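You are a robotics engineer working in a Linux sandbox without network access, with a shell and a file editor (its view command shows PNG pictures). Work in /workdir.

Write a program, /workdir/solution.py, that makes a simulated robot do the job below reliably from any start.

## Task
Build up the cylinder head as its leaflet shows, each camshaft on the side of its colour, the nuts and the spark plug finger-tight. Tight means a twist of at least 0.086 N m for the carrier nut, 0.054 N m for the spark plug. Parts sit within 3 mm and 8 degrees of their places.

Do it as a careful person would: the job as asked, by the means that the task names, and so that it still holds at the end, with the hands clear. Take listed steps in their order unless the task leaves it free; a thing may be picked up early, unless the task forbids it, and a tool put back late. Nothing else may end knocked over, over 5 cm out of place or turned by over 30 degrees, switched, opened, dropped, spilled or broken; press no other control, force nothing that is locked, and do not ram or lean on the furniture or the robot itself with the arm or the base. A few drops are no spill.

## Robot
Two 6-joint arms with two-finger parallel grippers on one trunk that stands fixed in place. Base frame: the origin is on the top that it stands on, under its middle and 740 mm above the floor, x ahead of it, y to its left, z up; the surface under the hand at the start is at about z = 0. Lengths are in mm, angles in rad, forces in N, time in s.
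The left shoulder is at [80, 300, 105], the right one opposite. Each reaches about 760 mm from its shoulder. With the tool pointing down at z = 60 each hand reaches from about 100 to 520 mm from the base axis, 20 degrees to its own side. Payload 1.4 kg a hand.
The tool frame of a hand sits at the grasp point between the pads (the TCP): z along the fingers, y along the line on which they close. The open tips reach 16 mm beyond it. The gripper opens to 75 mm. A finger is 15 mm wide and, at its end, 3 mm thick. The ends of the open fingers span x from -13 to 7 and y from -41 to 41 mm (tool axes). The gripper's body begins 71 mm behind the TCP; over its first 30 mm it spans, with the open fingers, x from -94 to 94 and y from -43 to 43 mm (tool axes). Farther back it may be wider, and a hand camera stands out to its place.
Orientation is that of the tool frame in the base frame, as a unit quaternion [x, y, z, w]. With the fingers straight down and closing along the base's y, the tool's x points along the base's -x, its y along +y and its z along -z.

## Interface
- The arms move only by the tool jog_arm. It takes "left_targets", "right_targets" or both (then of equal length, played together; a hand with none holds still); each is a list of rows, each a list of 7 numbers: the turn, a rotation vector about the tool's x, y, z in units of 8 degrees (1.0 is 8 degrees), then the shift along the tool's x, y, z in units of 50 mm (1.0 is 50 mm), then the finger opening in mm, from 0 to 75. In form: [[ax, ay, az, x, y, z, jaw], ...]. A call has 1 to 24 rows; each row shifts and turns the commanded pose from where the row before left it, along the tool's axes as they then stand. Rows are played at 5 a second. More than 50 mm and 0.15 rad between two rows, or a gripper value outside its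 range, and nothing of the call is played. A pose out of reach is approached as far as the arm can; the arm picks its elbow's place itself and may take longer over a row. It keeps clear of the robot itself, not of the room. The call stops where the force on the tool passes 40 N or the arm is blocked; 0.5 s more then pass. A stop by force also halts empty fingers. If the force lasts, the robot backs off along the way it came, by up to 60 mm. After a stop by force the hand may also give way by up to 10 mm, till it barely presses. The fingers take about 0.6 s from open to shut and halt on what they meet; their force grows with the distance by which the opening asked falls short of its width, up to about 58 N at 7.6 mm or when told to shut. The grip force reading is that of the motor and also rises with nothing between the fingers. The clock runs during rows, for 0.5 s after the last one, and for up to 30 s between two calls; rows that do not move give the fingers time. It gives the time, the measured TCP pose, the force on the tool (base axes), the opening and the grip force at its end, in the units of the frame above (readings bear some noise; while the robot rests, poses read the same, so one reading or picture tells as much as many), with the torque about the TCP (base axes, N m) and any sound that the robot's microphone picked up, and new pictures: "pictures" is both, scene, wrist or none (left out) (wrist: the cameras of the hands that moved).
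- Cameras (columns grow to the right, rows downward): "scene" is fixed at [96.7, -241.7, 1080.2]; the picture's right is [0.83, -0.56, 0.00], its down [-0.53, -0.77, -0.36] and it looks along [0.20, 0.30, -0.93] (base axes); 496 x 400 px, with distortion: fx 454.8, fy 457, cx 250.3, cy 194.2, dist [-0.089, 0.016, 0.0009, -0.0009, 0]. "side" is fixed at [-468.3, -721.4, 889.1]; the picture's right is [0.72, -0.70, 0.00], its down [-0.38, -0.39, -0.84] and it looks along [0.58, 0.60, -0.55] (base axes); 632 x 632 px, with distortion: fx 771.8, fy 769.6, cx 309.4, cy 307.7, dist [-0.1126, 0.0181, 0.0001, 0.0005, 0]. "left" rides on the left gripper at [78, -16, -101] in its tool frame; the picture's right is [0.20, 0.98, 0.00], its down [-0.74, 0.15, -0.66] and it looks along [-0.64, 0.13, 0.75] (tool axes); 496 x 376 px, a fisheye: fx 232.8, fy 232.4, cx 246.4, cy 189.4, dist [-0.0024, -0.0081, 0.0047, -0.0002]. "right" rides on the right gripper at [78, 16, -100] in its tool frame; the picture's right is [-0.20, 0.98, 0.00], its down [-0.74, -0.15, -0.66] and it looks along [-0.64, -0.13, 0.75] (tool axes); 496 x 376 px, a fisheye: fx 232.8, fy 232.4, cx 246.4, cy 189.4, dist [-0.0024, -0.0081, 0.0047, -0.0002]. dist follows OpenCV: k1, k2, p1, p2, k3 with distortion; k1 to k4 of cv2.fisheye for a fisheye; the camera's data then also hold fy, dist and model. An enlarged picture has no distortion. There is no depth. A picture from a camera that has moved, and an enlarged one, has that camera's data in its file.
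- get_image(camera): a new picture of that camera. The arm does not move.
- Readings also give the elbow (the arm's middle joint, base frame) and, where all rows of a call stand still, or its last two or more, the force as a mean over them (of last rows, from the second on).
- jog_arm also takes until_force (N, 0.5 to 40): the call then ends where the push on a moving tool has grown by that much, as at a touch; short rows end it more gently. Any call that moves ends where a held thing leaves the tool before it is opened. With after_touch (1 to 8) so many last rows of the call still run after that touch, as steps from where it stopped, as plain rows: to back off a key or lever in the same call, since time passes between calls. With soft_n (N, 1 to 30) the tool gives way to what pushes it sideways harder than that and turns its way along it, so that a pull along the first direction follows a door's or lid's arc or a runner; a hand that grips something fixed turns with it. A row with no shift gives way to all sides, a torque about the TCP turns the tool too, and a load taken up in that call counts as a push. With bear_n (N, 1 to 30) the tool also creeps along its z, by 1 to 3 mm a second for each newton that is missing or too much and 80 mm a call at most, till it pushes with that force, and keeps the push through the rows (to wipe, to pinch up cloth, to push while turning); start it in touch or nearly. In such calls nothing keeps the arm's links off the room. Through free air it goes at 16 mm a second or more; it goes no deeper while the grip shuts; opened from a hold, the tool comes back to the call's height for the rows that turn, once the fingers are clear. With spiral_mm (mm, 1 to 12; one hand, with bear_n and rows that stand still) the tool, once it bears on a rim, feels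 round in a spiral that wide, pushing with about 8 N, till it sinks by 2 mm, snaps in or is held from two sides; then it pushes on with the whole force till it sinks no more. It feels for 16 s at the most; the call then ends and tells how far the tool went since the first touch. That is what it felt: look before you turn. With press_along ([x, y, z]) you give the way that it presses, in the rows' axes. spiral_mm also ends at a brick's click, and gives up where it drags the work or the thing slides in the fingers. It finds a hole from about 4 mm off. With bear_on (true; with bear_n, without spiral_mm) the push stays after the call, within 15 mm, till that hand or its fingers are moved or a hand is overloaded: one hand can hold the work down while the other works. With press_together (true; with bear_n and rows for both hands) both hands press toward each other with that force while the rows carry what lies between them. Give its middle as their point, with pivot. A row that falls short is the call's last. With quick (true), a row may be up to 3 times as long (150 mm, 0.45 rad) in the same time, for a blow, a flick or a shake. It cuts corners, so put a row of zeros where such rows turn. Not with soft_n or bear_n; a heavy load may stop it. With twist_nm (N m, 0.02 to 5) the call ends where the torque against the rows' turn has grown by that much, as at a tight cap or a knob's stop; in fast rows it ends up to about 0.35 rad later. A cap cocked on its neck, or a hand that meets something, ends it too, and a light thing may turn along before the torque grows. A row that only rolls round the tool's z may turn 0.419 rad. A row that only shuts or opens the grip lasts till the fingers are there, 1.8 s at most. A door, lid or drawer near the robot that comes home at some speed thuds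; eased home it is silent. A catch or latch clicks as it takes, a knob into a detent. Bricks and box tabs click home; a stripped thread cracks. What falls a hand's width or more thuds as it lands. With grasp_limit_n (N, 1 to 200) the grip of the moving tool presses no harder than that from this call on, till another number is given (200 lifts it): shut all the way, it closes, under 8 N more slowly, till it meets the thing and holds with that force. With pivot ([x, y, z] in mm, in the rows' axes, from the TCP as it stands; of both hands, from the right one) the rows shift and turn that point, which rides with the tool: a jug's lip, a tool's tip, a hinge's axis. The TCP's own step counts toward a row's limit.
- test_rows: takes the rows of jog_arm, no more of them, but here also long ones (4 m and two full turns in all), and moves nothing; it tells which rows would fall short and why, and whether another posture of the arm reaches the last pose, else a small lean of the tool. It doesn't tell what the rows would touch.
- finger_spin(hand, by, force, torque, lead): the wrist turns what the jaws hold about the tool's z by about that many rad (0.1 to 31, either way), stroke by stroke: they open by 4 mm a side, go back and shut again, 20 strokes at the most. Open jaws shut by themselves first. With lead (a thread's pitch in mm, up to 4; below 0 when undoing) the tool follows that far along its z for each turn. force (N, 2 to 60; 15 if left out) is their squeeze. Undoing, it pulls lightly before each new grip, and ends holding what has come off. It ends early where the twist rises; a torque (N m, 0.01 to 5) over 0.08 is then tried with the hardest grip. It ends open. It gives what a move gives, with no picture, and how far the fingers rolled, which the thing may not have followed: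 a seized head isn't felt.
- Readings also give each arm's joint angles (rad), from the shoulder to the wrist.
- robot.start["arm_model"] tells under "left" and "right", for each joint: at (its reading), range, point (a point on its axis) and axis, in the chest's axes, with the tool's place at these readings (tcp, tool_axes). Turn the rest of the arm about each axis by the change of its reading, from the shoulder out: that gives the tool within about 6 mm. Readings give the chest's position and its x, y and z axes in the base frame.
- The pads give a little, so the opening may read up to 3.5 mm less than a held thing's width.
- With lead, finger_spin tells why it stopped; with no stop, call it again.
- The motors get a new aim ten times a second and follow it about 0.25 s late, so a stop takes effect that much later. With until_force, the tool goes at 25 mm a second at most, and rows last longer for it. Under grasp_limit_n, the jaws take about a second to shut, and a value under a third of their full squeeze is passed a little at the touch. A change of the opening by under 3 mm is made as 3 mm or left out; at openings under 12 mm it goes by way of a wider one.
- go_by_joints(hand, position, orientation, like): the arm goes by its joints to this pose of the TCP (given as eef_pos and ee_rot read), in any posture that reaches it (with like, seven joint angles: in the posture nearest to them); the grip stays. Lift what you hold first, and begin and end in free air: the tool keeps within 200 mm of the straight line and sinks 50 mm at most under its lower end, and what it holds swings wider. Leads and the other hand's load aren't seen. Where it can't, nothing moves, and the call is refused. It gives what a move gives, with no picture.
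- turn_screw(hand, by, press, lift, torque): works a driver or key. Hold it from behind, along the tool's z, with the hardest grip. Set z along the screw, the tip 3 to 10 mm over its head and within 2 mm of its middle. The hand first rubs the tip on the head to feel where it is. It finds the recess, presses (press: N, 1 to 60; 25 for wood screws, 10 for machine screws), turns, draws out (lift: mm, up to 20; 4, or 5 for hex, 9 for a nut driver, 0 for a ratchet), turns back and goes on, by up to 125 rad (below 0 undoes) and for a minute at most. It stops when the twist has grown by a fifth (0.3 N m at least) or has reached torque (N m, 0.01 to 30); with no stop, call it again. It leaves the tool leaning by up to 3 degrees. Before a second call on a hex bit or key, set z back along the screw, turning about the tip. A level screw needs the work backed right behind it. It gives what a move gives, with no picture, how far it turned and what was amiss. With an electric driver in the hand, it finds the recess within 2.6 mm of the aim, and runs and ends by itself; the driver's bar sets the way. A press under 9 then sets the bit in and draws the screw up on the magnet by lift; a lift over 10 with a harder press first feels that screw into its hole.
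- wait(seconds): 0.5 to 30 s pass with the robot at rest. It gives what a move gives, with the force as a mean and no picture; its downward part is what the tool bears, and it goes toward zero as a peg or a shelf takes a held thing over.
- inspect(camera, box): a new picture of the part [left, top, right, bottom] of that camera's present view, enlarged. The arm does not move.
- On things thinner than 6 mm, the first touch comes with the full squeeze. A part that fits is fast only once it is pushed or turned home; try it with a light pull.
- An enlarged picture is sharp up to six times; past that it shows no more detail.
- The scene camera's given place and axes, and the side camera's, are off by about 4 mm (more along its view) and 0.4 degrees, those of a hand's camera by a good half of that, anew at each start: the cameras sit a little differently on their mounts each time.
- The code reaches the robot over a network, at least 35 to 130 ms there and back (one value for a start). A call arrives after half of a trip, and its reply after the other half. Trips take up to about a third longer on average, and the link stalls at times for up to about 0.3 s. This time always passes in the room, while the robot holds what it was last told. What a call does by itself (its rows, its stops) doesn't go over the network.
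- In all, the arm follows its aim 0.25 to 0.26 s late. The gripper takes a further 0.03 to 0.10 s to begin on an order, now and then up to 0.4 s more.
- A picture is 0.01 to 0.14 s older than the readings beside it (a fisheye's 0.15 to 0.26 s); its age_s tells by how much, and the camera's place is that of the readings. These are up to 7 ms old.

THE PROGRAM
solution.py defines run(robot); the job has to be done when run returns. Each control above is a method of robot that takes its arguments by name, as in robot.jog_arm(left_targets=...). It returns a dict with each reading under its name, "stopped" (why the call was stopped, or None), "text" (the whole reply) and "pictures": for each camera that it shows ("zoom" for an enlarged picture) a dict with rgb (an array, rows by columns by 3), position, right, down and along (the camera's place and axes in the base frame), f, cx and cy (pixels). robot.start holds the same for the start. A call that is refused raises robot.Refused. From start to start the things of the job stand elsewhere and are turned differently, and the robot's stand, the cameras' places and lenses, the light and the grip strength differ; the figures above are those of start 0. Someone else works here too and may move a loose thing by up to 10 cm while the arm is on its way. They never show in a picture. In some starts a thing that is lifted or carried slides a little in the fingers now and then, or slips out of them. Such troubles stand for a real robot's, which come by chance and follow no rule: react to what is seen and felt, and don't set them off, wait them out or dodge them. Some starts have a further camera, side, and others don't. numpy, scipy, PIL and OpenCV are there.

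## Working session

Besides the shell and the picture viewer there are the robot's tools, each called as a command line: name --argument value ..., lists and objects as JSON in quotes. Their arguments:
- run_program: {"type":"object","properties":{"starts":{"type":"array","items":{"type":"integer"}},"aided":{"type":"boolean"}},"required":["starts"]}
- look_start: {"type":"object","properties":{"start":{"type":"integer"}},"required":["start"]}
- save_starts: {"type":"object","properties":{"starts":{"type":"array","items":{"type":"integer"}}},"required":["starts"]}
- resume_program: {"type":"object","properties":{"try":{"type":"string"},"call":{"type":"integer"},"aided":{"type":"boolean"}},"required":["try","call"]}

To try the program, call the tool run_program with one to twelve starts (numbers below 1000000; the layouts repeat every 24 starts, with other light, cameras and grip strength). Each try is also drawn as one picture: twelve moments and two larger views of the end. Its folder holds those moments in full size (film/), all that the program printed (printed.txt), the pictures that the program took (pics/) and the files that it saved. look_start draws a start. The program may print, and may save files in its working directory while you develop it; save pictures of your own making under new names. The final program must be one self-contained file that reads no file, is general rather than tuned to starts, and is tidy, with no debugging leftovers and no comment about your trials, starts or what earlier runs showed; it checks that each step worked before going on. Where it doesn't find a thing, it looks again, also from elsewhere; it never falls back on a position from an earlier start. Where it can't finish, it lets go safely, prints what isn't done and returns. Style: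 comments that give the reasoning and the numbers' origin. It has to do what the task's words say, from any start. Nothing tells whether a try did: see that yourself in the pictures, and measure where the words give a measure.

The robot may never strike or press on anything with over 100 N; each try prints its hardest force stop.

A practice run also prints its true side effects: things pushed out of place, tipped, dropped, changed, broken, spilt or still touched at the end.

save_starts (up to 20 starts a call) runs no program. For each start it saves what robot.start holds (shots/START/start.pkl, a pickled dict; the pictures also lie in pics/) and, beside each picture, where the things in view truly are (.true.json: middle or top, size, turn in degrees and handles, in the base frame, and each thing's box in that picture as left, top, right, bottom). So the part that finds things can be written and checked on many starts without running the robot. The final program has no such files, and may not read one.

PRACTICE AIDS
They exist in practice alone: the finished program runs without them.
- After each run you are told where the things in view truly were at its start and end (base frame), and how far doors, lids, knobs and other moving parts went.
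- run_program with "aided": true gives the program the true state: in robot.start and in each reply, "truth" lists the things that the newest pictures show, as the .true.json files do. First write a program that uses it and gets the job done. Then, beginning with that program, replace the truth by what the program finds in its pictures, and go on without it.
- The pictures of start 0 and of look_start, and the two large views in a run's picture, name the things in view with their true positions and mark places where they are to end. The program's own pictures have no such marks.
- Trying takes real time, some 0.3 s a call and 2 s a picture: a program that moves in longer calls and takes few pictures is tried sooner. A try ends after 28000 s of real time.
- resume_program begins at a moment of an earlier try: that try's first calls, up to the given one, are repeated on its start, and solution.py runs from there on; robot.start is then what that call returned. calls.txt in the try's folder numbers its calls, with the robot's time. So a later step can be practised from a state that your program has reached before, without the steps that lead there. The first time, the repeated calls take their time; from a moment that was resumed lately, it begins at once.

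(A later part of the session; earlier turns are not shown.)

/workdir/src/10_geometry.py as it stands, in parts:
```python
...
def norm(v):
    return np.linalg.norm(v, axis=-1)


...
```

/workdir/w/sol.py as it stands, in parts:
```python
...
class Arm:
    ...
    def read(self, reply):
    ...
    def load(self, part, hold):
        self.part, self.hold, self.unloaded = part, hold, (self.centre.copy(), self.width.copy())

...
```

```bash
cd /workdir; sed -n 330,620p src/80_job.py; tail -12 src/65_world.py
```

```text
            raise Trouble(f"the fingers landed on something by the {kind.name}")
        arm.grip(0)
        log("   grasp", arm.error(T, TIPS)[:3], "gap", arm.gap, arm.reply[arm.name + "_grip_force"])  # DEV
        # The pads give by up to 3.5 mm; a nut is 2 mm wider over its corners, and a lobe is not round.
        least, most = (2 * LOBE_BASE, grasp.width + 2.5) if kind is CAMSHAFT else (grasp.width, grasp.width + 0.7)
        if not least - 3.6 < arm.gap < most:
            arm.release(station.opening)
            raise Trouble(f"the fingers did not close on the {kind.name} as planned")
        # The jaws have centred the part and squared it to themselves.
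        arm.load(part, from_step(to_step(inv(arm.pose) @ T) * (1, 0, 1, 0, 1, 0)) @ inv(grasp.closed.pose))
        part.checked, part.misses, part.origin = False, 0, inv(arm.bias) @ arm.pose @ arm.hold
        self.world.lost = [p for p in self.world.lost if self.world.lacks(p.kind)]
        self.world.parts.remove(part)
        # What the arm falls short by as it lifts is the part's weight.
        self.rise(station.site.rise + 8 * (kind is CAMSHAFT), 0.9 if kind.long else 0)
        log("   load", (arm.centre - arm.unloaded[0]) * 1e3)  # DEV
        self.check_hold(fresh=True)

    def gauge(self, hole):
        """A picture leaves open by 3 mm how far off the plug's end is; a touch on the rim of its hole tells."""
        arm = self.arm
        # The rim is from 5.3 to 12.8 mm out.
        rim = shift(*9 * unit(np.cross(EZ, hole[:3, 3] - arm.camera[:3, 3]))) @ hole
        arm.move(shift(z=7) @ rim @ inv(arm.hold), 6.0)
        self.register(hole[:3, 3], 62)
        arm.heave(-11 - (arm.pose @ arm.hold - rim)[2, 3])
        plug = arm.pose @ arm.hold
        ray = unit(plug[:3, 3] - arm.camera[:3, 3])
        slide = (rim - plug)[2, 3] / ray[2]
        log("   gauge", slide, ray, true(PLUG, plug), true(PLUG, shift(*slide * ray) @ plug))  # DEV
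        if abs(slide) < 8:
            arm.hold = inv(arm.pose) @ shift(*slide * ray) @ plug
        arm.heave(5)

    def aim(self, place):
        """Bring the held part to a pose just over the head, by what the camera sees of the head."""
        arm, kind = self.arm, self.arm.part.kind
        goal, point = place @ inv(arm.hold), arm.hold[:3, 3]
        turn = 0.35 * DEG if kind.long else 2 * DEG             # 0.4 mm at a carrier's stud holes
        arm.move(shift(z=2) @ goal, 6.0)
        for _ in range(4):
            arm.settle(goal, point, 0.35, 1.2, 1.0 * DEG, turn, 10)
            self.register(place[:3, 3] - 8 * EZ, max(62, kind.radius + 10), bare=True)
            error = arm.error(goal, point)
            log("   aim", error[:3], error[3:] / DEG)  # DEV
            if norm(error[:2]) < 0.5 and abs(error[5]) < 1.3 * turn:
                break

    def lower(self, place, start, enough):
        """Let the held part down from start mm over a pose. Tells whether it came to within enough of it."""
        arm = self.arm
        goal, point = place @ inv(arm.hold), arm.hold[:3, 3]
        for z in np.arange(start - 3.5, -20, -3.5):
            arm.move(shift(z=z) @ goal, 6.0, 0)
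            height = -arm.error(goal, point)[2]
            log("    z", z, -arm.error(goal, point)[:3], arm.reply[arm.name + "_ft_force"], true(arm.part.kind, arm.pose @ arm.hold))  # DEV
            # The arm gives 2 mm to the newton: 3 mm is a touch, 11 mm a push that a chamfer turns aside.
            if height - z > (3.0 if height < enough else 11.0):
                break
        return height < enough

    def let_go(self, opening):
        arm, part = self.arm, self.arm.part
        part.pose = arm.pose @ arm.hold
        log("   unload", (arm.centre - arm.unloaded[0]) * 1e3, (arm.width - arm.unloaded[1]) * 1e3)  # DEV
        arm.unload()
        self.world.parts.append(part)
        arm.release(opening)
        before = apply(arm.pose, TIPS)  # DEV
        self.rise(overhead(part.kind, part.pose, arm.pose) + 3)
        log("   risen", apply(arm.pose, TIPS) - before)  # DEV

    def set_down(self, place, opening, rack=None):
        """Lay the held part on the table, in the camshafts' rest or back where it came from."""
        arm, part = self.arm, self.arm.part
        high = 16.0 if rack or part.kind is PLUG else 8.0     # over the V-blocks, or the stand's boss
        self.go(shift(z=high + 14) @ place @ inv(arm.hold))
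        if rack:
            place = inv(rack.pose) @ place
            self.examine(rack, 14)                # if the shaft hides it, it is taken to be where it was
            place = rack.pose @ place
        self.check_hold()
        above = shift(z=high) @ place @ inv(arm.hold)
        arm.move(above, 6.0)
        arm.settle(above, arm.hold[:3, 3], 1.2, 3.0, 1.5 * DEG, 1.5 * DEG)
        self.lower(place, high, 4.0)
        self.let_go(opening)
        part.pose = place
        if part.kind is CARRIER:                  # one that was let go on an edge has fallen flat
            part.pose = place @ rolled(-carrier_roll(place))
            part.pose[2, 3] += 9 - part.middle[2]
        if arm is not self.arms[0]:               # it would be in the left arm's way
            self.park()

    def deliver(self, seat):
        """Put the held part into its seat or, failing that, down where it can be taken better."""
        arm, part, kind = self.arm, self.arm.part, self.arm.part.kind
        part.pose = arm.pose @ arm.hold if kind is not CAMSHAFT else part.pose
        plan = Plan(self.world, self.arms, part, seat)
        station = plan.delivery(arm, Grasp(inv(arm.hold), arm.gap + 1.5), direct=part.misses < 5)
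        log(" deliver", "seat" if station.site is plan.goal else station.place[:3, 3].round(), station.cost, station.stroke / DEG, camshaft_roll(station.place) / DEG)  # DEV
        self.attempt = station.place @ inv(arm.hold)
        if station.site is not plan.goal:
            return self.set_down(station.place, station.opening, station.site.rack)
        place = shift(z=-plan.end * (not kind.thread)) @ station.place
        start = kind.entry + 2.5 - (place[2, 3] - seat[2, 3])
        if norm((arm.pose @ arm.hold)[:3, 3] - place[:3, 3]) > start + 20:
            self.go(shift(z=start + 20) @ place @ inv(arm.hold))
        # The picture is least sure along its line of sight, so later tries are spread that way.
        along = unit((place[:3, 3] - arm.camera[:3, 3]) * (1, 1, 0))
        place = shift(*along * (0, 0, 0.7, -0.7, 0, 1.3, -1.3)[part.misses % 7]) @ place
        self.register()
        self.check_hold()
        if kind is PLUG:
            self.gauge(shift(z=kind.entry - plan.end) @ place)
        self.aim(shift(z=start) @ place)
        arm.heave(start - 7 - (arm.pose @ arm.hold - place)[2, 3])
        log("    dip", start - 7, (arm.pose @ arm.hold - place)[:3, 3], true(kind, arm.pose @ arm.hold))  # DEV
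        if not self.lower(place, start - 7, kind.drop) and not kind.thread:
            self.check_hold()                     # if it has slid just now, it only seems too high
        if (arm.pose @ arm.hold - place)[2, 3] > kind.drop:
            arm.move(shift(z=start + 8) @ place @ inv(arm.hold), 6.0, 0)
            raise Trouble(f"the {kind.name} did not go in")
        if kind is CAMSHAFT:
            arm.move(shift(*seat[:3, :3] @ (-2.0, 0, -0.7)) @ arm.pose, 6.0, 0)
            log("    z side", -arm.error(place @ inv(arm.hold), arm.hold[:3, 3])[:3], true(kind, arm.pose @ arm.hold))  # DEV
        if station.stroke:
            # The thread only catches under a light push, and has to before the part is let go.
            self.turn(place, arm.hold, (-3.0, 0), (-3.4, station.stroke))
        self.let_go(station.opening)
        part.askew = kind is CAMSHAFT
        self.confirm(part, seat)

    def turn(self, place, hold, start, end, jaw=None):
        """Turn the hand about a part's axis, between two (height, clockwise angle) pairs."""
        arm = self.arm
        marks = np.linspace(start, end, int(abs(end[1] - start[1]) / (7.9 * DEG)) + 2)[1:]
        path = [arm.joints_for(place @ shift(z=z) @ rot_z(-angle) @ inv(hold), 0.01) for z, angle in marks]
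        if any(q is None for q in path):
            raise Trouble("the wrist cannot make the stroke")
        arm.follow(path, 0.4 * (arm.gap > 17 and jaw is None), jaw)

    def tighten(self, part, seat):
        """Screw a part home stroke by stroke, till it is down and resists."""
        station = Plan(self.world, self.arms, part, seat).screwing()
        arm, kind, place, stroke = station.arm, part.kind, station.place, station.stroke
        log(" tighten", arm.name, "grasp", kind.grasps.index(station.grasp), station.cost, stroke / DEG)  # DEV
        self.use(arm)
        travel, pitch = kind.thread
        hold, lead = inv(station.grasp.pose), pitch * stroke / (2 * np.pi)
        height = offset(part, seat)[0][2]
        arm.jaw = opening = station.opening + 2               # room for a nut's corners
        T = shift(z=height) @ place @ station.grasp.pose
        self.attempt, part.pose = T, shift(z=height) @ place
        self.go(shift(z=overhead(kind, part.pose, T) + 8) @ T)
        self.register()
        self.approach(part, station.grasp, 1.2)
        arm.move(T, 6.0, 0)
        twists, firm = [FREE_TWIST] * 3, False
        for count in range(int(2 * travel / lead) + 6):
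            arm.settle(shift(z=height) @ place @ inv(hold), hold[:3, 3], 1.3, 1.3, 2 * DEG, 4 * DEG, 4)
            if count % 5 == 4:
                part.pose = shift(z=height) @ place
                self.register(part.middle, 75)
                self.examine(part, 5, seat)
                log("  height", offset(part, seat)[0])  # DEV
                height = max(offset(part, seat)[0][2], 0.0)
            press = 3.0 if height > travel - pitch else 0.5
            # Near the end the stroke is made in short steps, to feel the twist rise before the jaws slip.
            marks = np.linspace((height - press, 0), (height - press - lead, stroke),
                                2 if height > lead + 0.7 else round(stroke / (15 * DEG)) + 1)
            for start, end in zip(marks, marks[1:]):
                self.turn(place, hold, start, end, jaw=0 if arm.jaw else None)
                twists.append(arm.reply[arm.name + "_moment"][2])
                log("    turn", count, height, end[1] / DEG, -arm.error(place @ shift(z=end[0]) @ rot_z(-end[1]) @ inv(hold), hold[:3, 3])[:3], "M", twists[-1], "gap", arm.gap)  # DEV
                # One reading is only good to 0.03 N m, so three are taken together.
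                firm = np.mean(twists[-3:]) > min(np.median(twists), 1.5 * FREE_TWIST) + TIGHT_TWIST
                if firm:
                    break
            if arm.gap < 4:
                raise Trouble(f"the fingers lost the {kind.name}")
            height = max(height - lead, 0.0)
            arm.release(opening)
            if firm:
                break
            self.turn(place, hold, (height, end[1]), (height, 0))
        part.pose = shift(z=height) @ place
        self.rise(overhead(kind, part.pose, arm.pose) + 3)
        self.confirm(part, seat)
        part.tight = firm and offset(part, seat)[0][2] < 1.2
        if not part.tight:
            raise Trouble(f"the {kind.name} did not screw home")

    def recover(self):
        """After a step has failed: note what the hand holds, get it into free air and know its command."""
        arm = self.arm
        if self.attempt is not None:
            self.world.failures.append(self.attempt)
        if arm is None:
            return
        if not arm.sure:
            self.rise(25)
            arm.anchor()
        if arm.part:
            arm.part.misses += 1
        if arm.part and arm.gap < 4:
            arm.part.pose = arm.pose @ arm.hold
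            self.world.lose(arm.part)
            arm.unload()
        if not arm.part:
            if arm.jaw == 0:
                arm.release(max(arm.gap + 9, 20))
            self.rise(25)

    # -- the steps ---------------------------------------------------------------------------
    def advance(self, kind, colour, seat):
        """Make the next move toward filling a seat. Tells whether it is filled."""
        world = self.world
        if self.arm and self.arm.part:
            return self.deliver(seat)
        # A part that has just gone missing is sought first, for it may lie in the way, or in the seat.
        if world.lost and not world.lost[-1].sought:
            self.find(lambda: not world.lacks(kind), 8)
            for part in world.lost:
                part.sought = True
        if not self.find(lambda: world.loose(kind, colour), 40):
            raise Impasse(f"no {kind.name} is to be found")
        part = min(world.loose(kind, colour),
                   key=lambda p: (not world.on_head(p.middle), p.tries // 3, norm(p.middle - seat[:3, 3])))
        away, angle = offset(part, seat)
        if not part.checked and world.on_head(part.middle) and norm(away[:2]) < 8:
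            self.use(self.arms[0])
            self.confirm(part, seat, there=False)
        elif kind.thread and norm(away[:2]) < 3 and away[2] < kind.thread[0] + 2:
            part.seated = part.tight
            if not part.tight:
                self.tighten(part, seat)
        # Of the 3 mm and 8 degrees that the task allows, some is left for the measure's own error.
        elif norm(away[:2]) < 2.4 and -3 < away[2] < 1.8 and angle < 5.5 * DEG:
            part.seated = True
        else:
            part.tries += 1
            self.fetch(part, seat)
        if part.seated:
            part.pose = seat @ shift(*away[:2]) if kind.long else seat
        return part.seated

    def persist(self, move, tries):
        """Make a move again and again, whatever goes wrong in it, till it tells that it is through."""
        for _ in range(tries):
            try:
                self.attempt = None
                if move():
                    return True
            except (Trouble, self.robot.Refused, np.linalg.LinAlgError) as trouble:
                log("TROUBLE", str(trouble))  # DEV
                self.trouble = str(trouble)
                with suppress(Trouble):
                    self.recover()
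        return False

    def install(self, step):
        kind, colour, seat = step
        log("STEP", len(self.done), kind.name)  # DEV
        self.trouble = "it would not stay in its seat"
        if not self.persist(lambda: self.advance(kind, colour, self.world.head @ seat), TRIES):
            raise Impasse(f"a {kind.name} could not be fitted ({self.trouble})")
        self.done.append(step)

    def leave(self):
        """Make the next move toward empty hands and parked arms. Tells whether they are."""
        arm = self.arm
        if arm and arm.part:
            self.set_down(arm.part.origin, arm.gap + 9)
        self.park()
        return True


def run(robot):
    job = Job(robot)
    try:
        job.begin()
        for step in STEPS:
            job.install(step)
    except Exception as reason:                   # whatever it is, the hands have to be cleared
        print(f"Stopped: {reason}.")
    if not job.persist(job.leave, 4):
        print(f"The arms could not be cleared away: {job.trouble}.")
    left = Counter(f"{colour or ''} {kind.name}".strip() for kind, colour, _ in STEPS[len(job.done):])
    print("Not done: " + ", ".join(f"{n} x {name}" for name, n in left.items()) if left else "The head is built up.")
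            if not part.tries and norm((T - part.pose)[:2, 3]) < 25 and T[:3, 1] @ part.pose[:3, 1] > 0.97:
                part.pose = T

    def discount(self, places):
        """Places that were tried for count for less, even if they were not seen, so that the search moves on."""
        self.chances[norm(self.places[:, None] - places).min(axis=1) < 1] *= 0.6

    def likeliest(self):
        """The places round the one where a missing part most likely lies, and their chances."""
        near = norm(self.places[:, None] - self.places) < 95
        chosen = near[np.argmax(near @ self.chances)]
        return self.places[chosen], self.chances[chosen]
```

```bash
cd /workdir; grep -n -E "STEP|TROUBLE|fetch|found|spare|deliver" runs/043_start43/log.txt | sed -n '1,200p' | cut -c1-170 | tail -90
```

```text
46:60  fetch tappet [520. 161. 11.] left grasp 2 2.22 6.40
53:71  deliver seat 4.19 0.00 0.05
73:97 STEP 1 tappet
74:98  fetch tappet [302. 283. 11.] left grasp 1 0.60 4.13
81:110  deliver seat 3.12 0.00 0.08
101:142 STEP 2 tappet
102:143  fetch tappet [148. 240. 11.] left grasp 0 0.77 3.84
109:154  deliver seat 2.86 0.00 -0.13
127:177 STEP 3 tappet
128:178  fetch tappet [301. 355. 11.] left grasp 1 0.60 3.18
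135:188  deliver seat 3.61 0.00 0.02
153:210 STEP 4 spark plug
154:210  fetch spark plug [518. -53. 47.] left grasp 4 4.17 7.65
161:223  deliver seat 2.76 120.00 -0.13
248:359 STEP 5 dowel
249:360  fetch dowel [230. 224. 12.] left grasp 1 0.77 3.66
256:370  deliver seat 2.98 0.00 -0.12
274:388 STEP 6 dowel
275:388  fetch dowel [603. -98. 12.] right grasp 4 3.66 12.53
277:396  fetch dowel [595. -98. 12.] right grasp 4 3.54 12.30
284:415  deliver seat 6.59 0.00 -0.13
306:472 STEP 7 camshaft
307:472  fetch camshaft [507. 323. 34.] left grasp 157 3.87 6.72
317:492  deliver seat 3.07 0.00 -2.60
336:516 STEP 8 camshaft
337:516  fetch camshaft [424. 337. 34.] left grasp 144 1.52 3.20
347:526  deliver seat 1.54 0.00 -2.60
366:550 STEP 9 carrier
367:551  fetch carrier [246. 28. 9.] left grasp 1 0.85 3.69
374:561  deliver seat 3.06 0.00 -0.10
399:591 STEP 10 carrier
400:591  fetch carrier [321. -67. 9.] left grasp 1 1.63 3.79
403:607 TROUBLE the fingers landed on something by the carrier
404:608  fetch carrier [323. -67. 9.] left grasp 1 3.14 5.32
411:619  deliver seat 2.18 0.00 -0.10
435:655 STEP 11 nut
436:655 TROUBLE no hand can take the nut where it lies
437:656  fetch nut [415. -21. 6.] left grasp 3 2.18 8.34
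439:659  fetch nut [416. -22. 6.] left grasp 3 2.29 8.46
446:669  deliver seat 5.77 120.00 -0.13
509:777 STEP 12 nut
510:778  fetch nut [207. 187. 6.] left grasp 1 0.73 2.47
517:789  deliver seat 1.68 120.00 -0.13
578:902 STEP 13 nut
579:902  fetch nut [444. -117. 6.] left grasp 4 3.59 8.93
586:921  deliver seat 4.52 120.00 -0.13
641:1031 STEP 14 nut
642:1031 TROUBLE no hand can take the nut where it lies
644:1035  found nut  [494. 86. 5.] 0.59
645:1035  spare nut  [498. -178. 6.] 0.42
646:1035  spare nut  [293. -178. 6.] 0.32
647:1035  spare nut  [351. -178. 6.] 0.31
648:1035 TROUBLE no hand can take the nut where it lies
649:1036 TROUBLE no hand can take the nut where it lies
651:1040  found nut  [491. 85. 6.] 0.59
652:1040 TROUBLE no hand can take the nut where it lies
653:1041 TROUBLE no hand can take the nut where it lies
655:1045  found nut  [494. 86. 5.] 0.60
656:1045  spare nut  [499. -178. 6.] 0.37
657:1045  spare nut  [451. -177. 6.] 0.33
658:1045  spare nut  [373. -177. 6.] 0.32
659:1045  spare nut  [352. -177. 6.] 0.32
660:1045  spare nut  [330. -178. 6.] 0.30
661:1045  spare nut  [362. -178. 6.] 0.29
662:1045 TROUBLE no hand can take the nut where it lies
663:1046 TROUBLE no hand can take the nut where it lies
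665:1050  found nut  [497. 87. 6.] 0.63
666:1050 TROUBLE no hand can take the nut where it lies
667:1051 TROUBLE no hand can take the nut where it lies
670:1058  found nut  [493. 89. 5.] 0.54
671:1058  spare nut  [498. -172. 6.] 0.36
672:1058 TROUBLE no hand can take the nut where it lies
673:1059 TROUBLE no hand can take the nut where it lies
678:1073  found nut  [492. 85. 6.] 0.55
679:1073 TROUBLE no hand can take the nut where it lies
680:1074 TROUBLE no hand can take the nut where it lies
682:1078  found nut  [487. 100. 5.] 0.35
683:1078  fetch nut [487. 100. 5.] left grasp 0 3.96 9.12
685:1081 TROUBLE no hand can take the nut where it lies
686:1082 TROUBLE no hand can take the nut where it lies
693:1118  found nut  [491. 86. 6.] 0.71
694:1118 TROUBLE no hand can take the nut where it lies
695:1118 TROUBLE no hand can take the nut where it lies
697:1122  found nut  [492. 85. 6.] 0.42
698:1122 TROUBLE no hand can take the nut where it lies
699:1123 TROUBLE no hand can take the nut where it lies
704:1136  found nut  [493. 86. 6.] 0.69
705:1136  fetch nut [493. 86. 6.] right grasp 4 11.47 16.67
707:1144  fetch nut [490. 89. 6.] left grasp 0 6.68 11.84
714:1166  deliver seat 4.62 60.00 -0.10
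```

```bash
cd /workdir; grep -n -E "STEP|TROUBLE|fetch|found|spare|deliver| look" runs/043_start36/log.txt | cut -c1-150 | head -90; cat src/60_survey.py | sed -n 120,218p
```

```text
3:20  found camshaft blue [496. 619. 19.] 0.58
4:20  found camshaft red [410. 619. 21.] 0.55
5:20  found camshaft rest  [447. 603. 10.] 0.59
6:20  found carrier  [349. 243. 9.] 0.84
7:20  found carrier  [215. 436. 9.] 0.83
8:20  spare carrier  [629. -1. 9.] 0.50
9:20  found plug stand  [435. 144. 12.] 0.67
10:20  found spark plug  [432. 106. 47.] 0.68
11:20  found tappet  [508. 411. 11.] 0.84
12:20  found tappet  [135. 330. 11.] 0.82
13:20  found tappet  [129. 534. 11.] 0.76
14:20  found tappet  [583. 376. 11.] 0.40
15:20  found nut  [458. 227. 6.] 0.79
16:20  found nut  [527. 305. 6.] 0.77
17:20  found nut  [234. 295. 5.] 0.74
18:20  found nut  [210. 245. 5.] 0.71
19:20  found dowel brass [273. 176. 12.] 0.96
20:20  found dowel brass [491. 307. 12.] 0.90
34:37 STEP 0 tappet
35:37  fetch tappet [508. 411. 11.] left grasp 1 1.92 4.99
42:52  deliver seat 3.32 0.00 -0.07
62:72 STEP 1 tappet
63:72  fetch tappet [583. 376. 11.] left grasp 3 7.71 12.26
65:76 TROUBLE the tappet is not where it was
66:80  look left [524. 359. 11.] 41.61
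67:83  look left [521. 437. 11.] 11.02
68:83  found tappet  [582. 374. 11.] 0.37
69:83  fetch tappet [582. 374. 11.] left grasp 2 7.71 11.91
71:86 TROUBLE no hand can take the tappet where it lies
72:106  fetch tappet [135. 330. 11.] left grasp 9 2.51 16.79
79:120  deliver [91. 581. 0.] 1.33 0.00 -0.00
81:124 TROUBLE the left arm was stopped: out of reach
82:126  deliver [271. 520. 0.] 1.43 0.00 -0.00
90:135  fetch tappet [271. 520. 11.] left grasp 0 0.67 4.16
97:145  deliver seat 4.39 0.00 0.06
115:162 STEP 2 tappet
116:163  fetch tappet [129. 534. 11.] left grasp 1 0.59 3.06
123:174  deliver seat 2.18 0.00 -0.08
143:199 STEP 3 tappet
144:199 TROUBLE no hand can take the tappet where it lies
145:203  look left [524. 359. 11.] 37.76
146:206  look left [598. 244. 11.] 11.16
147:209  look left [521. 437. 11.] 7.79
148:212  look left [558. 335. 11.] 3.89
149:216  look left [149. 101. 11.] 3.45
150:219  look left [150. 441. 11.] 3.45
151:232  found tappet  [583. 376. 11.] 0.38
152:232  fetch tappet [583. 376. 11.] left grasp 3 9.62 12.76
154:236 TROUBLE the tappet is not where it was
155:240  look left [524. 359. 11.] 20.83
156:243  look left [521. 437. 11.] 5.55
157:243  found tappet  [582. 374. 11.] 0.38
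158:243  fetch tappet [582. 374. 11.] left grasp 2 9.70 12.26
160:246 TROUBLE no hand can take the tappet where it lies
161:247 TROUBLE no hand can take the tappet where it lies
162:251  look left [524. 359. 11.] 9.64
163:254  look left [574. 268. 11.] 4.59
164:257  look left [598. 244. 11.] 2.20
165:260  look left [521. 437. 11.] 1.93
166:263  look left [451. 620. 11.] 1.62
167:263  found tappet  [541. 651. 11.] 0.39
168:263  fetch tappet [541. 651. 11.] left grasp 3 6.37 9.51
170:266 TROUBLE the tappet is not where it was
171:270  look left [491. 619. 11.] 45.29
172:273  look left [531. 623. 11.] 11.76
173:273  found tappet  [462. 662. 11.] 0.31
174:273  fetch tappet [462. 662. 11.] left grasp 3 6.70 9.84
176:276 TROUBLE the tappet is not where it was
177:280  look left [471. 619. 11.] 48.89
178:283  look left [451. 633. 11.] 17.25
179:286  look left [471. 633. 11.] 6.52
180:289  look left [331. 620. 11.] 3.65
181:289  found tappet  [456. 635. 11.] 0.33
182:289  fetch tappet [456. 635. 11.] left grasp 2 6.03 8.60
184:292 TROUBLE the tappet is not where it was
185:296  look left [451. 620. 11.] 26.36
186:299  look left [451. 633. 11.] 8.42
187:302  look left [548. 641. 11.] 4.19
188:305  look left [371. 540. 11.] 3.31
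189:308  look left [548. 641. 11.] 1.93
190:311  look left [522. 398. 11.] 1.41
191:325  found tappet  [583. 376. 11.] 0.38
192:325  fetch tappet [583. 376. 11.] left grasp 3 11.25 14.39
194:329 TROUBLE the tappet is not where it was
195:333  look left [524. 359. 11.] 5.21
196:336  look left [598. 244. 11.] 1.41
197:339  look left [593. 671. 12.] 1.37
198:342  look left [451. 620. 11.] 1.31
199:345  look left [409. 114. 11.] 1.04
200:349  look left [593. 671. 12.] 0.79
        if view is None:
            continue
        guesses = [shift(*place[:2]) @ rot_z(a * DEG) for a in range(-88, 92, 4)]
        support, head = search(view, HEAD, guesses, 70,
                               lambda T: doubt(T, [15, 15, 0.1, 0.002, 0.002, 0.06]), HEAD_MIDDLE)[0]
        log("head", eye.name, support, head[:2, 3], heading(head) / DEG, label_balance(view, head))  # DEV
        if support > 0.45:
            return head if label_balance(view, head) > 0 else head @ rot_z(np.pi)
    return None


def spot_leaflet(eye, head):
    """The pose of the head's leaflet, which stands somewhere behind it, or None."""
    view = eye.look(apply(head, (275, 30, 130)), 330)
    if view is None:
        return None
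    guesses = [head @ shift(205, y) @ rot_z(a * DEG) for y in (0, 80) for a in range(-6, 7, 3)]
    _, T = search(view, leaflet_shape(200), guesses, 70,
                  lambda T: doubt(T, [15, 15, 0.1, 0.002, 0.002, 0.05]), (70, 0, 130))[0]
    show(view, [(leaflet_shape(200), T)], "leaflet")  # DEV
    log("leaflet", view.support(leaflet_shape(200), T, 2.0), (inv(head) @ T)[:3, 3], heading(T) / DEG)  # DEV
    return T if view.support(leaflet_shape(200), T, 2.0)[0] > 0.5 else None


def tiles(eye, points, radius):
    """Middles of as few enlarged pictures of this radius as show all of some points that are in view."""
    lens = eye.robot.start["pictures"][eye.name]
    points = points[in_sight(eye.robot, eye.name, eye.camera, points, 4)]
    local = apply(inv(eye.camera), points)
    pixels = raw_pixels(lens, local)
    # The pictures overlap, so that a thing on a border is whole in one of them.
    spans = 0.85 * radius * lens["f"] / norm(local)
    covers = np.abs(pixels[:, None] - pixels).max(axis=2, initial=0) < spans[:, None]
    left, middles = np.ones(len(points), bool), []
    while left.any():
        # Points that few pictures can show count for more, or they would be left for pictures of their own.
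        best = np.argmax(covers[:, left] @ (1.0 / covers[:, left].sum(axis=0)) ** 2)
        middles.append(points[best])
        left &= ~covers[best]
    return middles


def lying_doubt(T, kind, sideways, height, tilt, turn):
    """Covariance of a part that lies somewhere, turning about its middle."""
    return doubt(T, [sideways, sideways, height, tilt, tilt, turn], shift(*apply(T, kind.middle)))


def likely_poses(view, kind, rests):
    """Poses at which a part, lying in one of some ways, fits a masked view best, the best first."""
    found = []
    # Within about 5 degrees of a line of sight a thing looks the same, so a template is slid no farther.
    cells = np.ceil(view.size / view.f / (0.3 if kind.long else 0.18)).astype(int)
    span = view.size / cells
    for cell in itertools.product(*map(range, cells)):
        pixel = (np.array(cell) + 0.5) * span
        (x0, y0), (x1, y1) = (pixel - span / 2).astype(int), (pixel + span / 2).astype(int)
        if view.mask[y0:y1, x0:x1].mean() < 0.03:
            continue
        scale = view.scale(view.on_plane(pixel, rests[0][0][2, 3]))
        spread = int(np.clip(round(scale * (3.0 if kind.long else 0.8)), 1, 3))
        guesses = []
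        for T, period in rests:
            headings = np.linspace(0, period, 1 + int(period * kind.radius * scale / (3 * spread)), endpoint=False)
            place = shift(*view.on_plane(pixel, apply(T, kind.middle)[2])[:2])
            guesses += [place @ rot_z(a) @ T for a in headings]
        scores = np.array([view.slide(kind.outline, T, int(span.max() / 2) + 2, spread) for T in guesses])
        for value, offset in peaks(scores.max(axis=0), 4, int(6 * scale) + 1):
            x, y = offset + scores.shape[1] // 2
            T = guesses[np.argmax(scores[:, y, x])]
            middle = apply(T, kind.middle)
            if value > 0.15:
                found.append((value, shift(*(view.on_plane(pixel + offset, middle[2]) - middle)) @ T))
    return [T for _, T in sorted(found, key=lambda f: -f[0])]


def sweep(view, kind, guesses, bench, fallen):
    """The parts of a kind that a view shows at or near some poses. A fallen one may lean on something."""
    eye, parts, tried = view.camera[:3, 3], [], []
    for T in guesses:
        middle = apply(T, kind.middle)
        nearer, on_table = (eye - middle) * PLATE_TOP / (eye - middle)[2], middle[2] < DECK_TOP
        if (on_table and not kind.long and kind is not PLUG
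                and np.abs(apply(inv(bench.head), middle + nearer)[:2]).max() < PLATE_HALF):
            T, middle = shift(*nearer) @ T, middle + nearer         # it stands on the head's plate
        if len(tried) > 2 * kind.count + 3:
            break
        # What is made of the edges of a larger thing lies behind or inside that thing.
        if (any(norm(middle - other) < 6 for other in tried)
                or on_table and not (bench.free(middle) and (kind.long or view.unhidden(middle[None])[0]))):
            continue
        tried.append(middle)
        loose = (6.0, 0.08) if kind is CAMSHAFT or fallen else (0.1, 0.002)
        T = fit(view, kind.outline, T, lying_doubt(T, kind, 4, *loose, 0.15),
                (5, 4, 3, 2, 1.5, 1) if kind.long else (1.5, 1, 0.7))
        support, count = view.support(kind.outline, T, 0.6)
        share = count / len(kind.outline.edges(apply(inv(T), eye))[0])
        if support > kind.least and share > 0.55:
            parts.append(Part(kind, T, support * share, colour_of(view, kind, T) if kind in PAINT else None, fallen))
    return [part for part in parts if part.colour or kind not in PAINT]
```

```bash
cd /workdir; ls runs/043_start36 runs/043_start36/snap | head -40; cat w/dev.py | head -120; cat runs/043_start36/printed.txt | head
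```

```text
runs/043_start36:
calls.txt
dbg
film
film.png
log.txt
pics
printed.txt
rec.pkl
snap
solution.py
start.pkl

runs/043_start36/snap:
1026.pkl
1133.pkl
1257.pkl
1367.pkl
162.pkl
199.pkl
37.pkl
446.pkl
616.pkl
650.pkl
678.pkl
72.pkl
726.pkl
774.pkl
849.pkl
895.pkl
stuck199.pkl
stuck246.pkl
stuck247.pkl
stuck86.pkl
"""development wrapper: logging, overlays, snapshots"""
import sys,pickle,time,os,io,re,glob,traceback
sys.path.insert(0,'/workdir/w')
os.environ.setdefault('OMP_NUM_THREADS','1')
import numpy as np,cv2,viz,sol
cv2.setNumThreads(1)
np.set_printoptions(precision=1,suppress=True,linewidth=200)
class Rec:
    def __init__(s,robot): s.r=robot;s.start=robot.start;s.Refused=robot.Refused;s.n=0;s.clock=0;s.f=open('rec.pkl','wb');s.wait=0;s.truth=None
    def __getattr__(s,name):
        def call(**k):
            if _D.get('at') and s.n-_D['at']>LIMIT and name=='test_rows' and not J[0].arm.part: _D['at']=0;raise sol.Impasse('limit')
            s.n+=1;t=time.time();cut=name=='jog_arm' and inject(k)
            try:
                r=getattr(s.r,name)(**k)
                if cut: r=dict(r);r['stopped']='the held thing left the tool (injected)'
            except s.r.Refused as e: log('REFUSED',name,str(e)[:200]);raise
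            s.wait+=time.time()-t;s.clock=r.get('clock',s.clock)
            pickle.dump((s.n,name,k,{a:b for a,b in r.items() if a!='pictures'}),s.f);s.f.flush()
            if r.get('truth'): s.truth=r['truth'];J[0] and note(s.truth)
            if r.get('stopped') : log('STOPPED',r['stopped'])
            if name!='test_rows':
                for l in r['text'].split('\n'):
                    if re.search('sound|hear|thud|click|crack|reach|short',l): log('TEXT',l[:200])
            return r
        return call
DROP={};_D={'part':None,'left':0,'done':set()}
def inject(k):
    """practice only: open the jaws part way through a carry"""
    job=J[0];arm=job and job.arm
    if not arm or not arm.part or arm.part.kind.name not in DROP: return False
    key=(arm.part.kind.name,_D.get('step',len(job.done)))
    if key in _D['done']: return False
    if _D['part']!=key:
        rng=np.random.default_rng([number(),SEED,key[1]]);_D['part']=key;_D['left']=rng.uniform(*DROP[key[0]])
    name=arm.name+'_targets';rows=k[name]
    for j,row in enumerate(rows):
        _D['left']-=50*np.linalg.norm(row[3:6])
        if _D['left']<0:
            _D['done'].add(key);_D['at']=R[0].n;more=rows[j+1:j+2]
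            k[name]=(rows[:j+1]+[[*r[:6],60.] for r in more]+[[0]*6+[60.]]*2+[[0]*6+[0.]]*2)[-24:] if j<19 else rows[:j-4]+[[0]*6+[60.]]*2+[[0]*6+[0.]]*2
            log('INJECT',key,arm.pose[:3,3]);return True
    return False
SEED=0;LIMIT=1e9
R=[None];N=[0];F=[None];T0=time.time()
def fmt(a): return f'{a:.2f}' if isinstance(a,(float,np.floating)) else re.sub(r'\s+',' ',str(a)).replace('[ ','[') if not isinstance(a,str) else a
def log(*a):
    if a[0]=='  paint': return
    if F[0] is None: F[0]=open('log.txt','w')
    F[0].write(f'{R[0].n if R[0] else 0} '+' '.join(map(fmt,a))+'\n');F[0].flush()
def show(view,items,label='',*more):
    os.makedirs('dbg',exist_ok=True);n=R[0].n
    cv2.imwrite(f'dbg/{n:04d}_{label.split()[0]}.jpg',viz.draw(view,items,1.2,f'{n} {label}'),[1,85])
    pickle.dump((dict(rgb=cv2.imencode('.png',view.rgb)[1],f=view.f,cx=view.centre[0],cy=view.centre[1]),view.camera,[T for _,T in items],label,more,[(shname(sh),T) for sh,T in view.screens if shname(sh)],R[0].truth,J[0].world.head),open(f'dbg/{n:04d}.pkl','wb')) if KEEP and label.split()[0] in KEEP else None
KEEP=()
def shname(sh):
    if sh is sol.HEAD: return 'HEAD'
    for k in sol.KINDS:
        if sh is k.shape: return k.name
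    for a in J[0].arms:
        if sh is sol.hand_shape(round(a.gap)): return round(a.gap)
def getview(f):
    pic,cam,Ts,label,more,scr,truth,head=pickle.load(open(f,'rb'));pic['rgb']=cv2.imdecode(pic['rgb'],1)
    K={k.name:k.shape for k in sol.KINDS};K['HEAD']=sol.HEAD
    v=sol.View(pic,cam,[(K[n] if isinstance(n,str) else sol.hand_shape(n),T) for n,T in scr])
    v.T,v.label,v.more,v.truth,v.head,v.file=Ts[0],label,more,truth,head,f
    return v
NAMES={'tappet':('bucket tappet',(0,0,11)),'spark plug':('spark plug',(0,0,36.5)),'dowel':('dowel pin',(0,0,12)),'carrier':('cam carrier',(0,0,9)),'nut':('carrier nut',(0,0,5.5)),'camshaft':('t camshaft',(0,9,0))}
J=[None]
def true(kind,T):
    """true less believed middle, both relative to the head, and true/believed tilt"""
    t=R[0].truth
    if not t: return ''
    t=t['things'] if isinstance(t,dict) else t
    if kind.name not in NAMES: return ''
    name,mid=NAMES[kind.name];head=J[0].world.head
    real=min([(365,80),(365,130),(365,380)],key=lambda h:sol.norm(h-head[:2,3]))
    if sol.norm(real-head[:2,3])>30: real=head[:2,3]
    p=sol.apply(sol.inv(head)@T,mid);c=[x for x in t if name in x['name']]
    if not c: return 'T?'
    x=min(c,key=lambda x:sol.norm(np.array(x['centre'])-(*real,0)-p));q=np.array(x['centre'])-(*real,0)
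    return f"| T {fmt(q)} off {fmt((q-p).round(1))} tilt {x['tilt']}/{np.degrees(np.arccos(min(1,T[2,2]))):.0f}"
sol.true=true
def stuck(arm,goal,space):
    os.makedirs('snap',exist_ok=True);J[0].stuck=(arm,goal,space)
    for a in J[0].arms: a.reply={k:v for k,v in a.reply.items() if k!='pictures'}
    dump(J[0],f'snap/stuck{R[0].n}.pkl');del J[0].stuck
sol.stuck=stuck
sol.log,sol.show=log,show
def table(robot):
    t={'robot':robot}
    for k in sol.KINDS: t[k.name]=k;t[k.name+'.shape']=k.shape
    return t
def dump(job,name):
    ids={id(v):k for k,v in table(job.robot).items()};ids.update({id(s):('step',i) for i,s in enumerate(sol.STEPS)})
    class P(pickle.Pickler):
        def persistent_id(s,o): return ids.get(id(o))
    with open(name,'wb') as f: P(f).dump((job,job.robot.n))
def load(name,robot):
    t=table(robot)
    class U(pickle.Unpickler):
        def persistent_load(s,k): return sol.STEPS[k[1]] if isinstance(k,tuple) else t[k]
    job,n=U(open(name,'rb')).load()
    if job.world: job.world.__dict__.setdefault('failures',[])
    return job,n
def snap(job):
    os.makedirs('snap',exist_ok=True)
    for a in job.arms: a.reply={k:v for k,v in a.reply.items() if k!='pictures'}
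    dump(job,f'snap/{job.robot.n}.pkl');log('SNAP',f'clock {job.robot.clock:.0f} real {time.time()-T0:.0f} cpu {time.process_time():.0f}')
def start(robot,resume=None):
    r=R[0]=Rec(robot)
    if not resume:
        pickle.dump(robot.start,open('start.pkl','wb'));return sol.Job(r)
    run=os.path.dirname(os.path.dirname(resume));r.start=pickle.load(open(run+'/start.pkl','rb'));pickle.dump(r.start,open('start.pkl','wb'))
    job,r.n=load(resume,r);return job
LAST={}
def note(t):
    t=t['things'] if isinstance(t,dict) else t
    for x in t:
        if 'cam carrier' in x['name'] and _D.get('at') and not any(a.part for a in J[0].arms) and (key:=(*x['centre'],x['tilt'])) not in _D['done']: _D['done'].add(key);log('    TRUEC',x['centre'],x['yaw'],x['tilt'])
END ok 15 calls 1370 real 1720 cpu 206
```

```bash
cd /workdir; cat src/75_closeup.py; sed -n 1,60p src/45_space.py
```

```text
# ---------------------------------------------------------------------------
# Close looks at one part.
# ---------------------------------------------------------------------------
def camshaft_roll(T):
    """How far a camshaft's noses are rolled away from straight up."""
    return math.atan2(-T[2, 0], T[2, 2])


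def carrier_roll(T):
    """How many degrees a carrier is rolled away from lying on its nearest face."""
    return wrap(math.atan2(T[2, 1], T[2, 2]) / DEG, 90)


def best_of(view, shape, poses, covariance, reaches, count):
    """Of a row of poses, fit those that a view bears out better than their neighbours; the best (support, pose)."""
    scores = np.array([view.support(shape, T, 0.55)[0] for T in poses])
    tops = np.flatnonzero((scores >= np.roll(scores, 1)) & (scores >= np.roll(scores, -1)))
    fits = [fit(view, shape, poses[k], covariance(poses[k]), reaches) for k in tops[np.argsort(-scores[tops])[:count]]]
    log("   best", [(round(camshaft_roll(P) / DEG), round(view.support(shape, P)[0], 2)) for P in fits]) if count > 4 else 0  # DEV
    return max(((view.support(shape, T)[0], T) for T in fits), key=lambda f: f[0])


def leanings(T, kind, turns, tips, rises):
    """A pose turned about the vertical, tipped along its length and raised, in all ways (degrees, mm)."""
    length = T[:3, int(kind is CAMSHAFT)]
    frame = shift(*apply(T, kind.middle)) @ rot_z(math.atan2(length[1], length[0]))
    return [shift(z=rise) @ frame @ rot_z(turn * DEG) @ rot_y(tip * DEG) @ inv(frame) @ T
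            for turn, tip, rise in itertools.product(turns, tips, rises)]


def locate(view, kind, T, reach, askew, on_head):
    """A part within reach of where it is thought to lie, turned any way: its support and pose."""
    height = 5.0 if askew and reach > 6 else 2.0
    tilt = 0.05 if kind is CAMSHAFT or on_head and kind is not NUT else 0.005
    # A round part shows no turn; a nut's is sought in steps, a long part's is known to a few degrees.
    turn = 0.2 if kind is NUT else 0.05 if kind.long else 1e-3

    # A camshaft may have rolled. A fallen carrier lies on one of its faces, but one end may be propped up.
    own = np.diag([0, 0, 0, 0, 0.2, 0] if kind is CAMSHAFT else [0, 0, 0, 0, 0.05 * askew, 0.05 * askew]) ** 2
    if kind is CARRIER and askew:
        T = T @ rolled(-carrier_roll(T))

    def covariance(P):
        return lying_doubt(P, kind, 4, height, tilt, turn) + own

    def best(guesses, reach, keep):
        if kind is not CAMSHAFT:
            return search(view, kind.shape, guesses, reach, covariance, kind.middle, keep=keep)[0]
        axes = search(view, CAMSHAFT_ANY_ROLL, guesses, reach, covariance, kind.middle, keep=keep)[:keep // 4]
        return max((best_of(view, kind.shape, [axis @ rot_y(a * DEG) for a in range(0, 360, 2)], covariance,
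                            NARROWING[1:], 10) for _, axis in axes), key=lambda found: found[0])

    first = kind.long and reach > 6
    if kind is NUT:
        guesses = [T @ rot_z(a * DEG) for a in range(-24, 25, 12)]
    else:
        guesses = leanings(T, kind, (0, -3, 3)[:1 + 2 * first], (0, -4.5)[:1 + (first and kind is CAMSHAFT)], [0])
    found = best(guesses, reach, 4)
    if found[0] < min(kind.least + 0.2, 0.72):
        # The hand may be farther off in height than is usual, and a long part may lean on something.
        guesses = (leanings(T, kind, (-10, -5, 0, 5, 10), (-14, -7, 0, 7, 14), (-4, 10)) if first
                   else [shift(z=z) @ P for P in guesses for z in (-6, 6)])
        if first and kind is CARRIER and askew:
            guesses += [P @ rolled(face) for P in guesses for face in (90, -90)]
        other = best(guesses, reach + 4, 12 if first else 4)
        found = other if other[0] > found[0] + 0.05 else found
    if kind is CARRIER and askew:
        # It looks much the same on any of its faces; but on the studs it cannot lie on its side.
        for P in [found[1] @ rolled(face) for face in ((180,) if on_head else (90, 180, -90))]:
            P = fit(view, kind.shape, P, covariance(P), NARROWING)
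            log("   faces", found[0], view.support(kind.shape, P)[0])  # DEV
            found = max(found, (view.support(kind.shape, P)[0] - 0.015, P), key=lambda f: f[0])
    return found


def locate_held(arm):
    """The held part's support, its pose in the tool frame, and the support of the pose that it had.

    Between flat pads it can only slide along them and tip about the line on which they close.
    A picture hardly tells how far off it is, so a slide straight down is believed most readily.
    """
    kind, tool = arm.part.kind, arm.pose
    expected, across = tool @ arm.hold, tool[:3, 1]
    view = arm.look(apply(expected, kind.middle), kind.radius + 10)
    view.screens = view.screens[:1]
    down = unit(across * across[2] - EZ)
    pads = pose(np.c_[np.cross(across, down), across, down], apply(tool, (0, 0, 10)))
    own = np.diag([0, 0, 0, 0, 0.01 * (kind is CAMSHAFT), 0.01 * (kind is NUT)])
    # A lobe's nose may be on either side of the middle, and a long part shows its slant well.
    aside, slant = (1.0, 0.02) if kind.long else (0.3, 0.005)

    def covariance(sideways, tip):
        return lambda T: doubt(T, [sideways, aside, 3, slant, tip, slant], pads) + own

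    slid = [shift(*down * length) @ expected for length in np.arange(-5, 10, 0.5)]
    support, T = best_of(view, kind.shape, slid, covariance(0.6, 0.015),
                         (1.5, 1.0) * bool(kind.long) + (0.8, 0.6, 0.4, 0.3), 4)
    tipped = [pads @ rot_y(a * DEG) @ inv(pads) @ expected for a in (0, -5, 5)]
    other = search(view, kind.shape, tipped, 9, covariance(2, 0.06), kind.middle, False, 6)[0]
    log("   loose", support, other[0], to_step(inv(T) @ other[1]) * [1, 1, 1, 57, 57, 57])  # DEV
    if other[0] > support + 0.08:
        support, T = other
    if kind is CAMSHAFT:                          # the jaws may have squeezed it round
        other = best_of(view, kind.shape, [T @ rot_y(a * DEG) for a in range(-40, 41, 2)], covariance(0.6, 0.015),
                        NARROWING[1:], 4)
        log("   rolled", support, other[0], to_step(inv(T) @ other[1])[4] / DEG)  # DEV
        if other[0] > support + 0.04:
            support, T = other
    show(view, [(kind.shape, T)], f"held {support:.2f}", kind.name, expected, tool)  # DEV
    return support, inv(tool) @ T, view.support(kind.shape, expected)[0]


def offset(part, seat):
    """A part's shift from a seat, in the seat's axes, and its angle to it."""
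    rel = inv(seat) @ part.pose
    if part.kind.long:
        return rel[:3, 3], min(norm(to_step(rel @ turn)[3:]) for turn in part.kind.turns)
    return rel[:3, 3], angle_between(rel[:3, 2], EZ)


# ---------------------------------------------------------------------------
# Keeping clear of things, and ways through the free space.
# ---------------------------------------------------------------------------
class Thing:
    """A shape at a pose."""

    def __init__(self, shape, T):
        self.shape, self.pose = shape, T


class Space:
    """What a hand has to keep clear of: things as clouds of points, big plain ones as solids."""
    ENOUGH = 20.0                                 # clearances are not worked out beyond this

    def __init__(self, things, blocks):
        self.cloud = np.vstack([apply(t.pose, t.shape.skin) for t in things])
        self.blocks = blocks

    def near(self, point, radius=330.0):
        part = Space.__new__(Space)
        part.cloud, part.blocks = self.cloud[norm(self.cloud - point) < radius], self.blocks
        return part

    def clearance(self, solids, T):
        """The least distance from solids, given in the frame T, to anything but the table."""
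        corners = np.vstack([solid.corners for solid in solids])
        world = apply(T, corners)
        least = min([self.ENOUGH] + [block.distance(world).min() for block in self.blocks])
        points = self.cloud[self.cloud[:, 2] > world[:, 2].min() - least]
        points = apply(inv(T), points)
        points = points[((points > corners.min(axis=0) - least) & (points < corners.max(axis=0) + least)).all(axis=1)]
        for solid in solids:
            close = points[((points > solid.low - least) & (points < solid.high + least)).all(axis=1)]
            if len(close):
                least = min(least, solid.distance(close).min())
        return least


def hand_solids(arm, gap):
    return hand_shape(round(gap)).solids + [camera_solid(arm.name)]


def lowest(solids, T):
    return min(apply(T, solid.corners)[:, 2].min() for solid in solids)


def moving_solids(arm):
    """The hand and what it holds, in the tool frame."""
    solids = hand_solids(arm, max(arm.gap, arm.jaw))
    if arm.part:
        solids = solids + [Solid(apply(arm.hold, arm.part.shape.corners))]
    return solids


def leant(arm, T, most=70 * DEG, margin=JOINT_MARGIN):
    """Joints for a pose, the tool leaning outward about its tips as far as the reach demands; None past most."""
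    tips = apply(T, TIPS)
    frame = shift(*tips) @ rot_z(arm.azimuth(tips))
```

```bash
cd /workdir; ls shots | tr '\n' ' '; ls runs | cut -d_ -f1 | uniq -c | tr '\n' ' '; cat > w/merit.py <<'EOF'
import glob,pickle,re,sys,numpy as np,collections
N={'tappet':'bucket tappet','spark plug':'spark plug','dowel':'dowel pin','carrier':'cam carrier','nut':'carrier nut','camshaft':'t camshaft'}
R=collections.defaultdict(list)
for d in sorted(glob.glob('runs/04[0-9]_*')+glob.glob('runs/03[5-9]_*')):
    try: L=open(d+'/log.txt').read().split('\n');f=open(d+'/rec.pkl','rb')
    except: continue
    P=collections.defaultdict(set)
    try:
        while 1:
            r=pickle.load(f)[3];t=r.get('truth')
            if t:
                t=t['things'] if isinstance(t,dict) else t
                for x in t:
                    for k,n in N.items():
                        if n in x['name']: P[k].add(tuple(np.round(x['centre'][:2])))
    except Exception: pass
    if not P: continue
    for l in L:
        m=re.match(r'(\d+)  (found|spare) (tappet|spark plug|dowel|carrier|nut|camshaft) (\w*) \[(.*)\] (.*)',l)
        if m and P[m[3]]:
            p=np.array(m[5].split(),float)[:2];e=min(np.linalg.norm(p-q) for q in P[m[3]])
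            R[m[3],e<22].append((float(m[6]),d[5:],m[1],m[2],int(e)))
for k in sorted(R):
    v=sorted(R[k]);print(k,len(v),(v[:7] if k[1] else v[-7:]))
EOF
python3 w/merit.py
```

```text
0 1 10 11 12 13 14 15 16 17 18 19 2 20 21 22 23 3 4 5 6 7 8 9       1 003       1 004       1 005       2 006       2 007       1 008       1 009       1 010       1 011       1 012       1 013       1 014       1 015       1 016       1 017       1 018       1 019       1 020       1 021       1 022       1 023       4 024       4 025       3 026       2 027       4 028       1 029       1 030       1 031       1 032       1 033       8 034      12 035      10 036      12 037      12 038      12 039      12 040      12 041      12 042      12 043 Traceback (most recent call last):
  File "/workdir/w/merit.py", line 22, in <module>
    R[m[3],e<22].append((float(m[6]),d[5:],m[1],m[2],int(e)))
                         ~~~~~^^^^^^
ValueError: could not convert string to float: '0.64 0.82'
```

```bash
cd /workdir; sed -i "s/float(m\[6\])/float(m[6].split()[0]) if len(m[6].split())==1 else float(m[6].split()[0])*float(m[6].split()[1])/" w/merit.py; python3 w/merit.py
```

```text
('camshaft', np.False_) 18 [(0.34, '039_start5', '749', 'found', 173), (0.35, '039_start5', '630', 'found', 75), (0.36, '040_start18', '151', 'found', 55), (0.38, '039_start1', '298', 'found', 40), (0.38, '039_start5', '422', 'found', 155), (0.39, '039_start5', '315', 'found', 68), (0.45, '039_start9', '328', 'found', 29)]
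('camshaft', np.True_) 242 [(0.2, '041_start10', '62', 'found', 12), (0.2183, '036_start10', '59', 'found', 2), (0.26, '038_start10', '71', 'found', 4), (0.26, '039_start4', '91', 'spare', 4), (0.264, '036_start19', '130', 'found', 18), (0.28600000000000003, '035_start18', '97', 'found', 17), (0.29, '039_start2', '246', 'found', 15)]
('carrier', np.False_) 127 [(0.64, '043_start36', '794', 'spare', 281), (0.66, '041_start1', '272', 'found', 92), (0.66, '041_start5', '99', 'spare', 347), (0.66, '041_start5', '99', 'spare', 356), (0.68, '041_start6', '107', 'spare', 365), (0.69, '041_start3', '281', 'found', 355), (0.71, '041_start7', '201', 'found', 336)]
('carrier', np.True_) 295 [(0.36, '038_start10', '1149', 'found', 8), (0.36, '038_start10', '935', 'found', 8), (0.37, '038_start10', '1106', 'found', 8), (0.37, '038_start10', '1192', 'found', 8), (0.37, '038_start10', '1235', 'found', 8), (0.37, '038_start10', '1374', 'found', 8), (0.37, '038_start10', '1449', 'found', 8)]
('dowel', np.True_) 190 [(0.61, '041_start2', '77', 'found', 13), (0.63, '037_start8', '47', 'found', 1), (0.63, '041_start8', '57', 'found', 2), (0.64, '038_start2', '411', 'found', 11), (0.66, '035_start8', '48', 'found', 1), (0.66, '038_start8', '46', 'found', 1), (0.6885, '035_start18', '23', 'found', 15)]
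('nut', np.False_) 35 [(0.53, '037_start9', '22', 'spare', 79), (0.53, '038_start10', '48', 'spare', 215), (0.53, '038_start3', '23', 'spare', 138), (0.53, '041_start3', '22', 'spare', 139), (0.55, '043_start47', '21', 'spare', 70), (0.58, '037_start9', '22', 'spare', 79), (0.58, '039_start9', '22', 'spare', 81)]
('nut', np.True_) 390 [(0.35, '043_start43', '1078', 'found', 20), (0.4032, '037_start8', '21', 'found', 3), (0.41600000000000004, '035_start8', '22', 'found', 3), (0.42, '043_start43', '1122', 'found', 7), (0.4473, '035_start0', '22', 'found', 3), (0.4473, '037_start0', '22', 'found', 1), (0.48139999999999994, '035_start18', '23', 'found', 17)]
('spark plug', np.False_) 7 [(0.31, '041_start1', '22', 'spare', 41), (0.33, '038_start1', '23', 'spare', 40), (0.33, '041_start10', '20', 'found', 24), (0.40599999999999997, '036_start10', '20', 'found', 22), (0.41, '038_start10', '20', 'found', 22), (0.41, '039_start10', '20', 'found', 22), (0.43, '041_start5', '67', 'found', 23)]
('spark plug', np.True_) 88 [(0.29, '043_start41', '19', 'found', 6), (0.52, '039_start5', '73', 'found', 10), (0.5313, '035_start0', '22', 'found', 6), (0.5313, '037_start0', '22', 'found', 4), (0.5599999999999999, '035_start8', '22', 'found', 3), (0.56, '038_start8', '22', 'found', 3), (0.56, '039_start8', '22', 'found', 3)]
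('tappet', np.False_) 51 [(0.47, '043_start39', '181', 'found', 59), (0.53, '036_start10', '20', 'spare', 43), (0.53, '038_start10', '20', 'spare', 41), (0.53, '039_start10', '20', 'spare', 43), (0.55, '035_start18', '43', 'spare', 107), (0.57, '040_start18', '44', 'found', 108), (0.62, '043_start41', '44', 'found', 170)]
('tappet', np.True_) 376 [(0.46480000000000005, '037_start17', '20', 'found', 3), (0.49, '038_start12', '20', 'found', 4), (0.49, '040_start12', '20', 'found', 4), (0.49, '040_start12', '20', 'found', 5), (0.49699999999999994, '035_start12', '19', 'found', 5), (0.49699999999999994, '036_start12', '19', 'found', 5), (0.5, '038_start12', '20', 'found', 5)]
```

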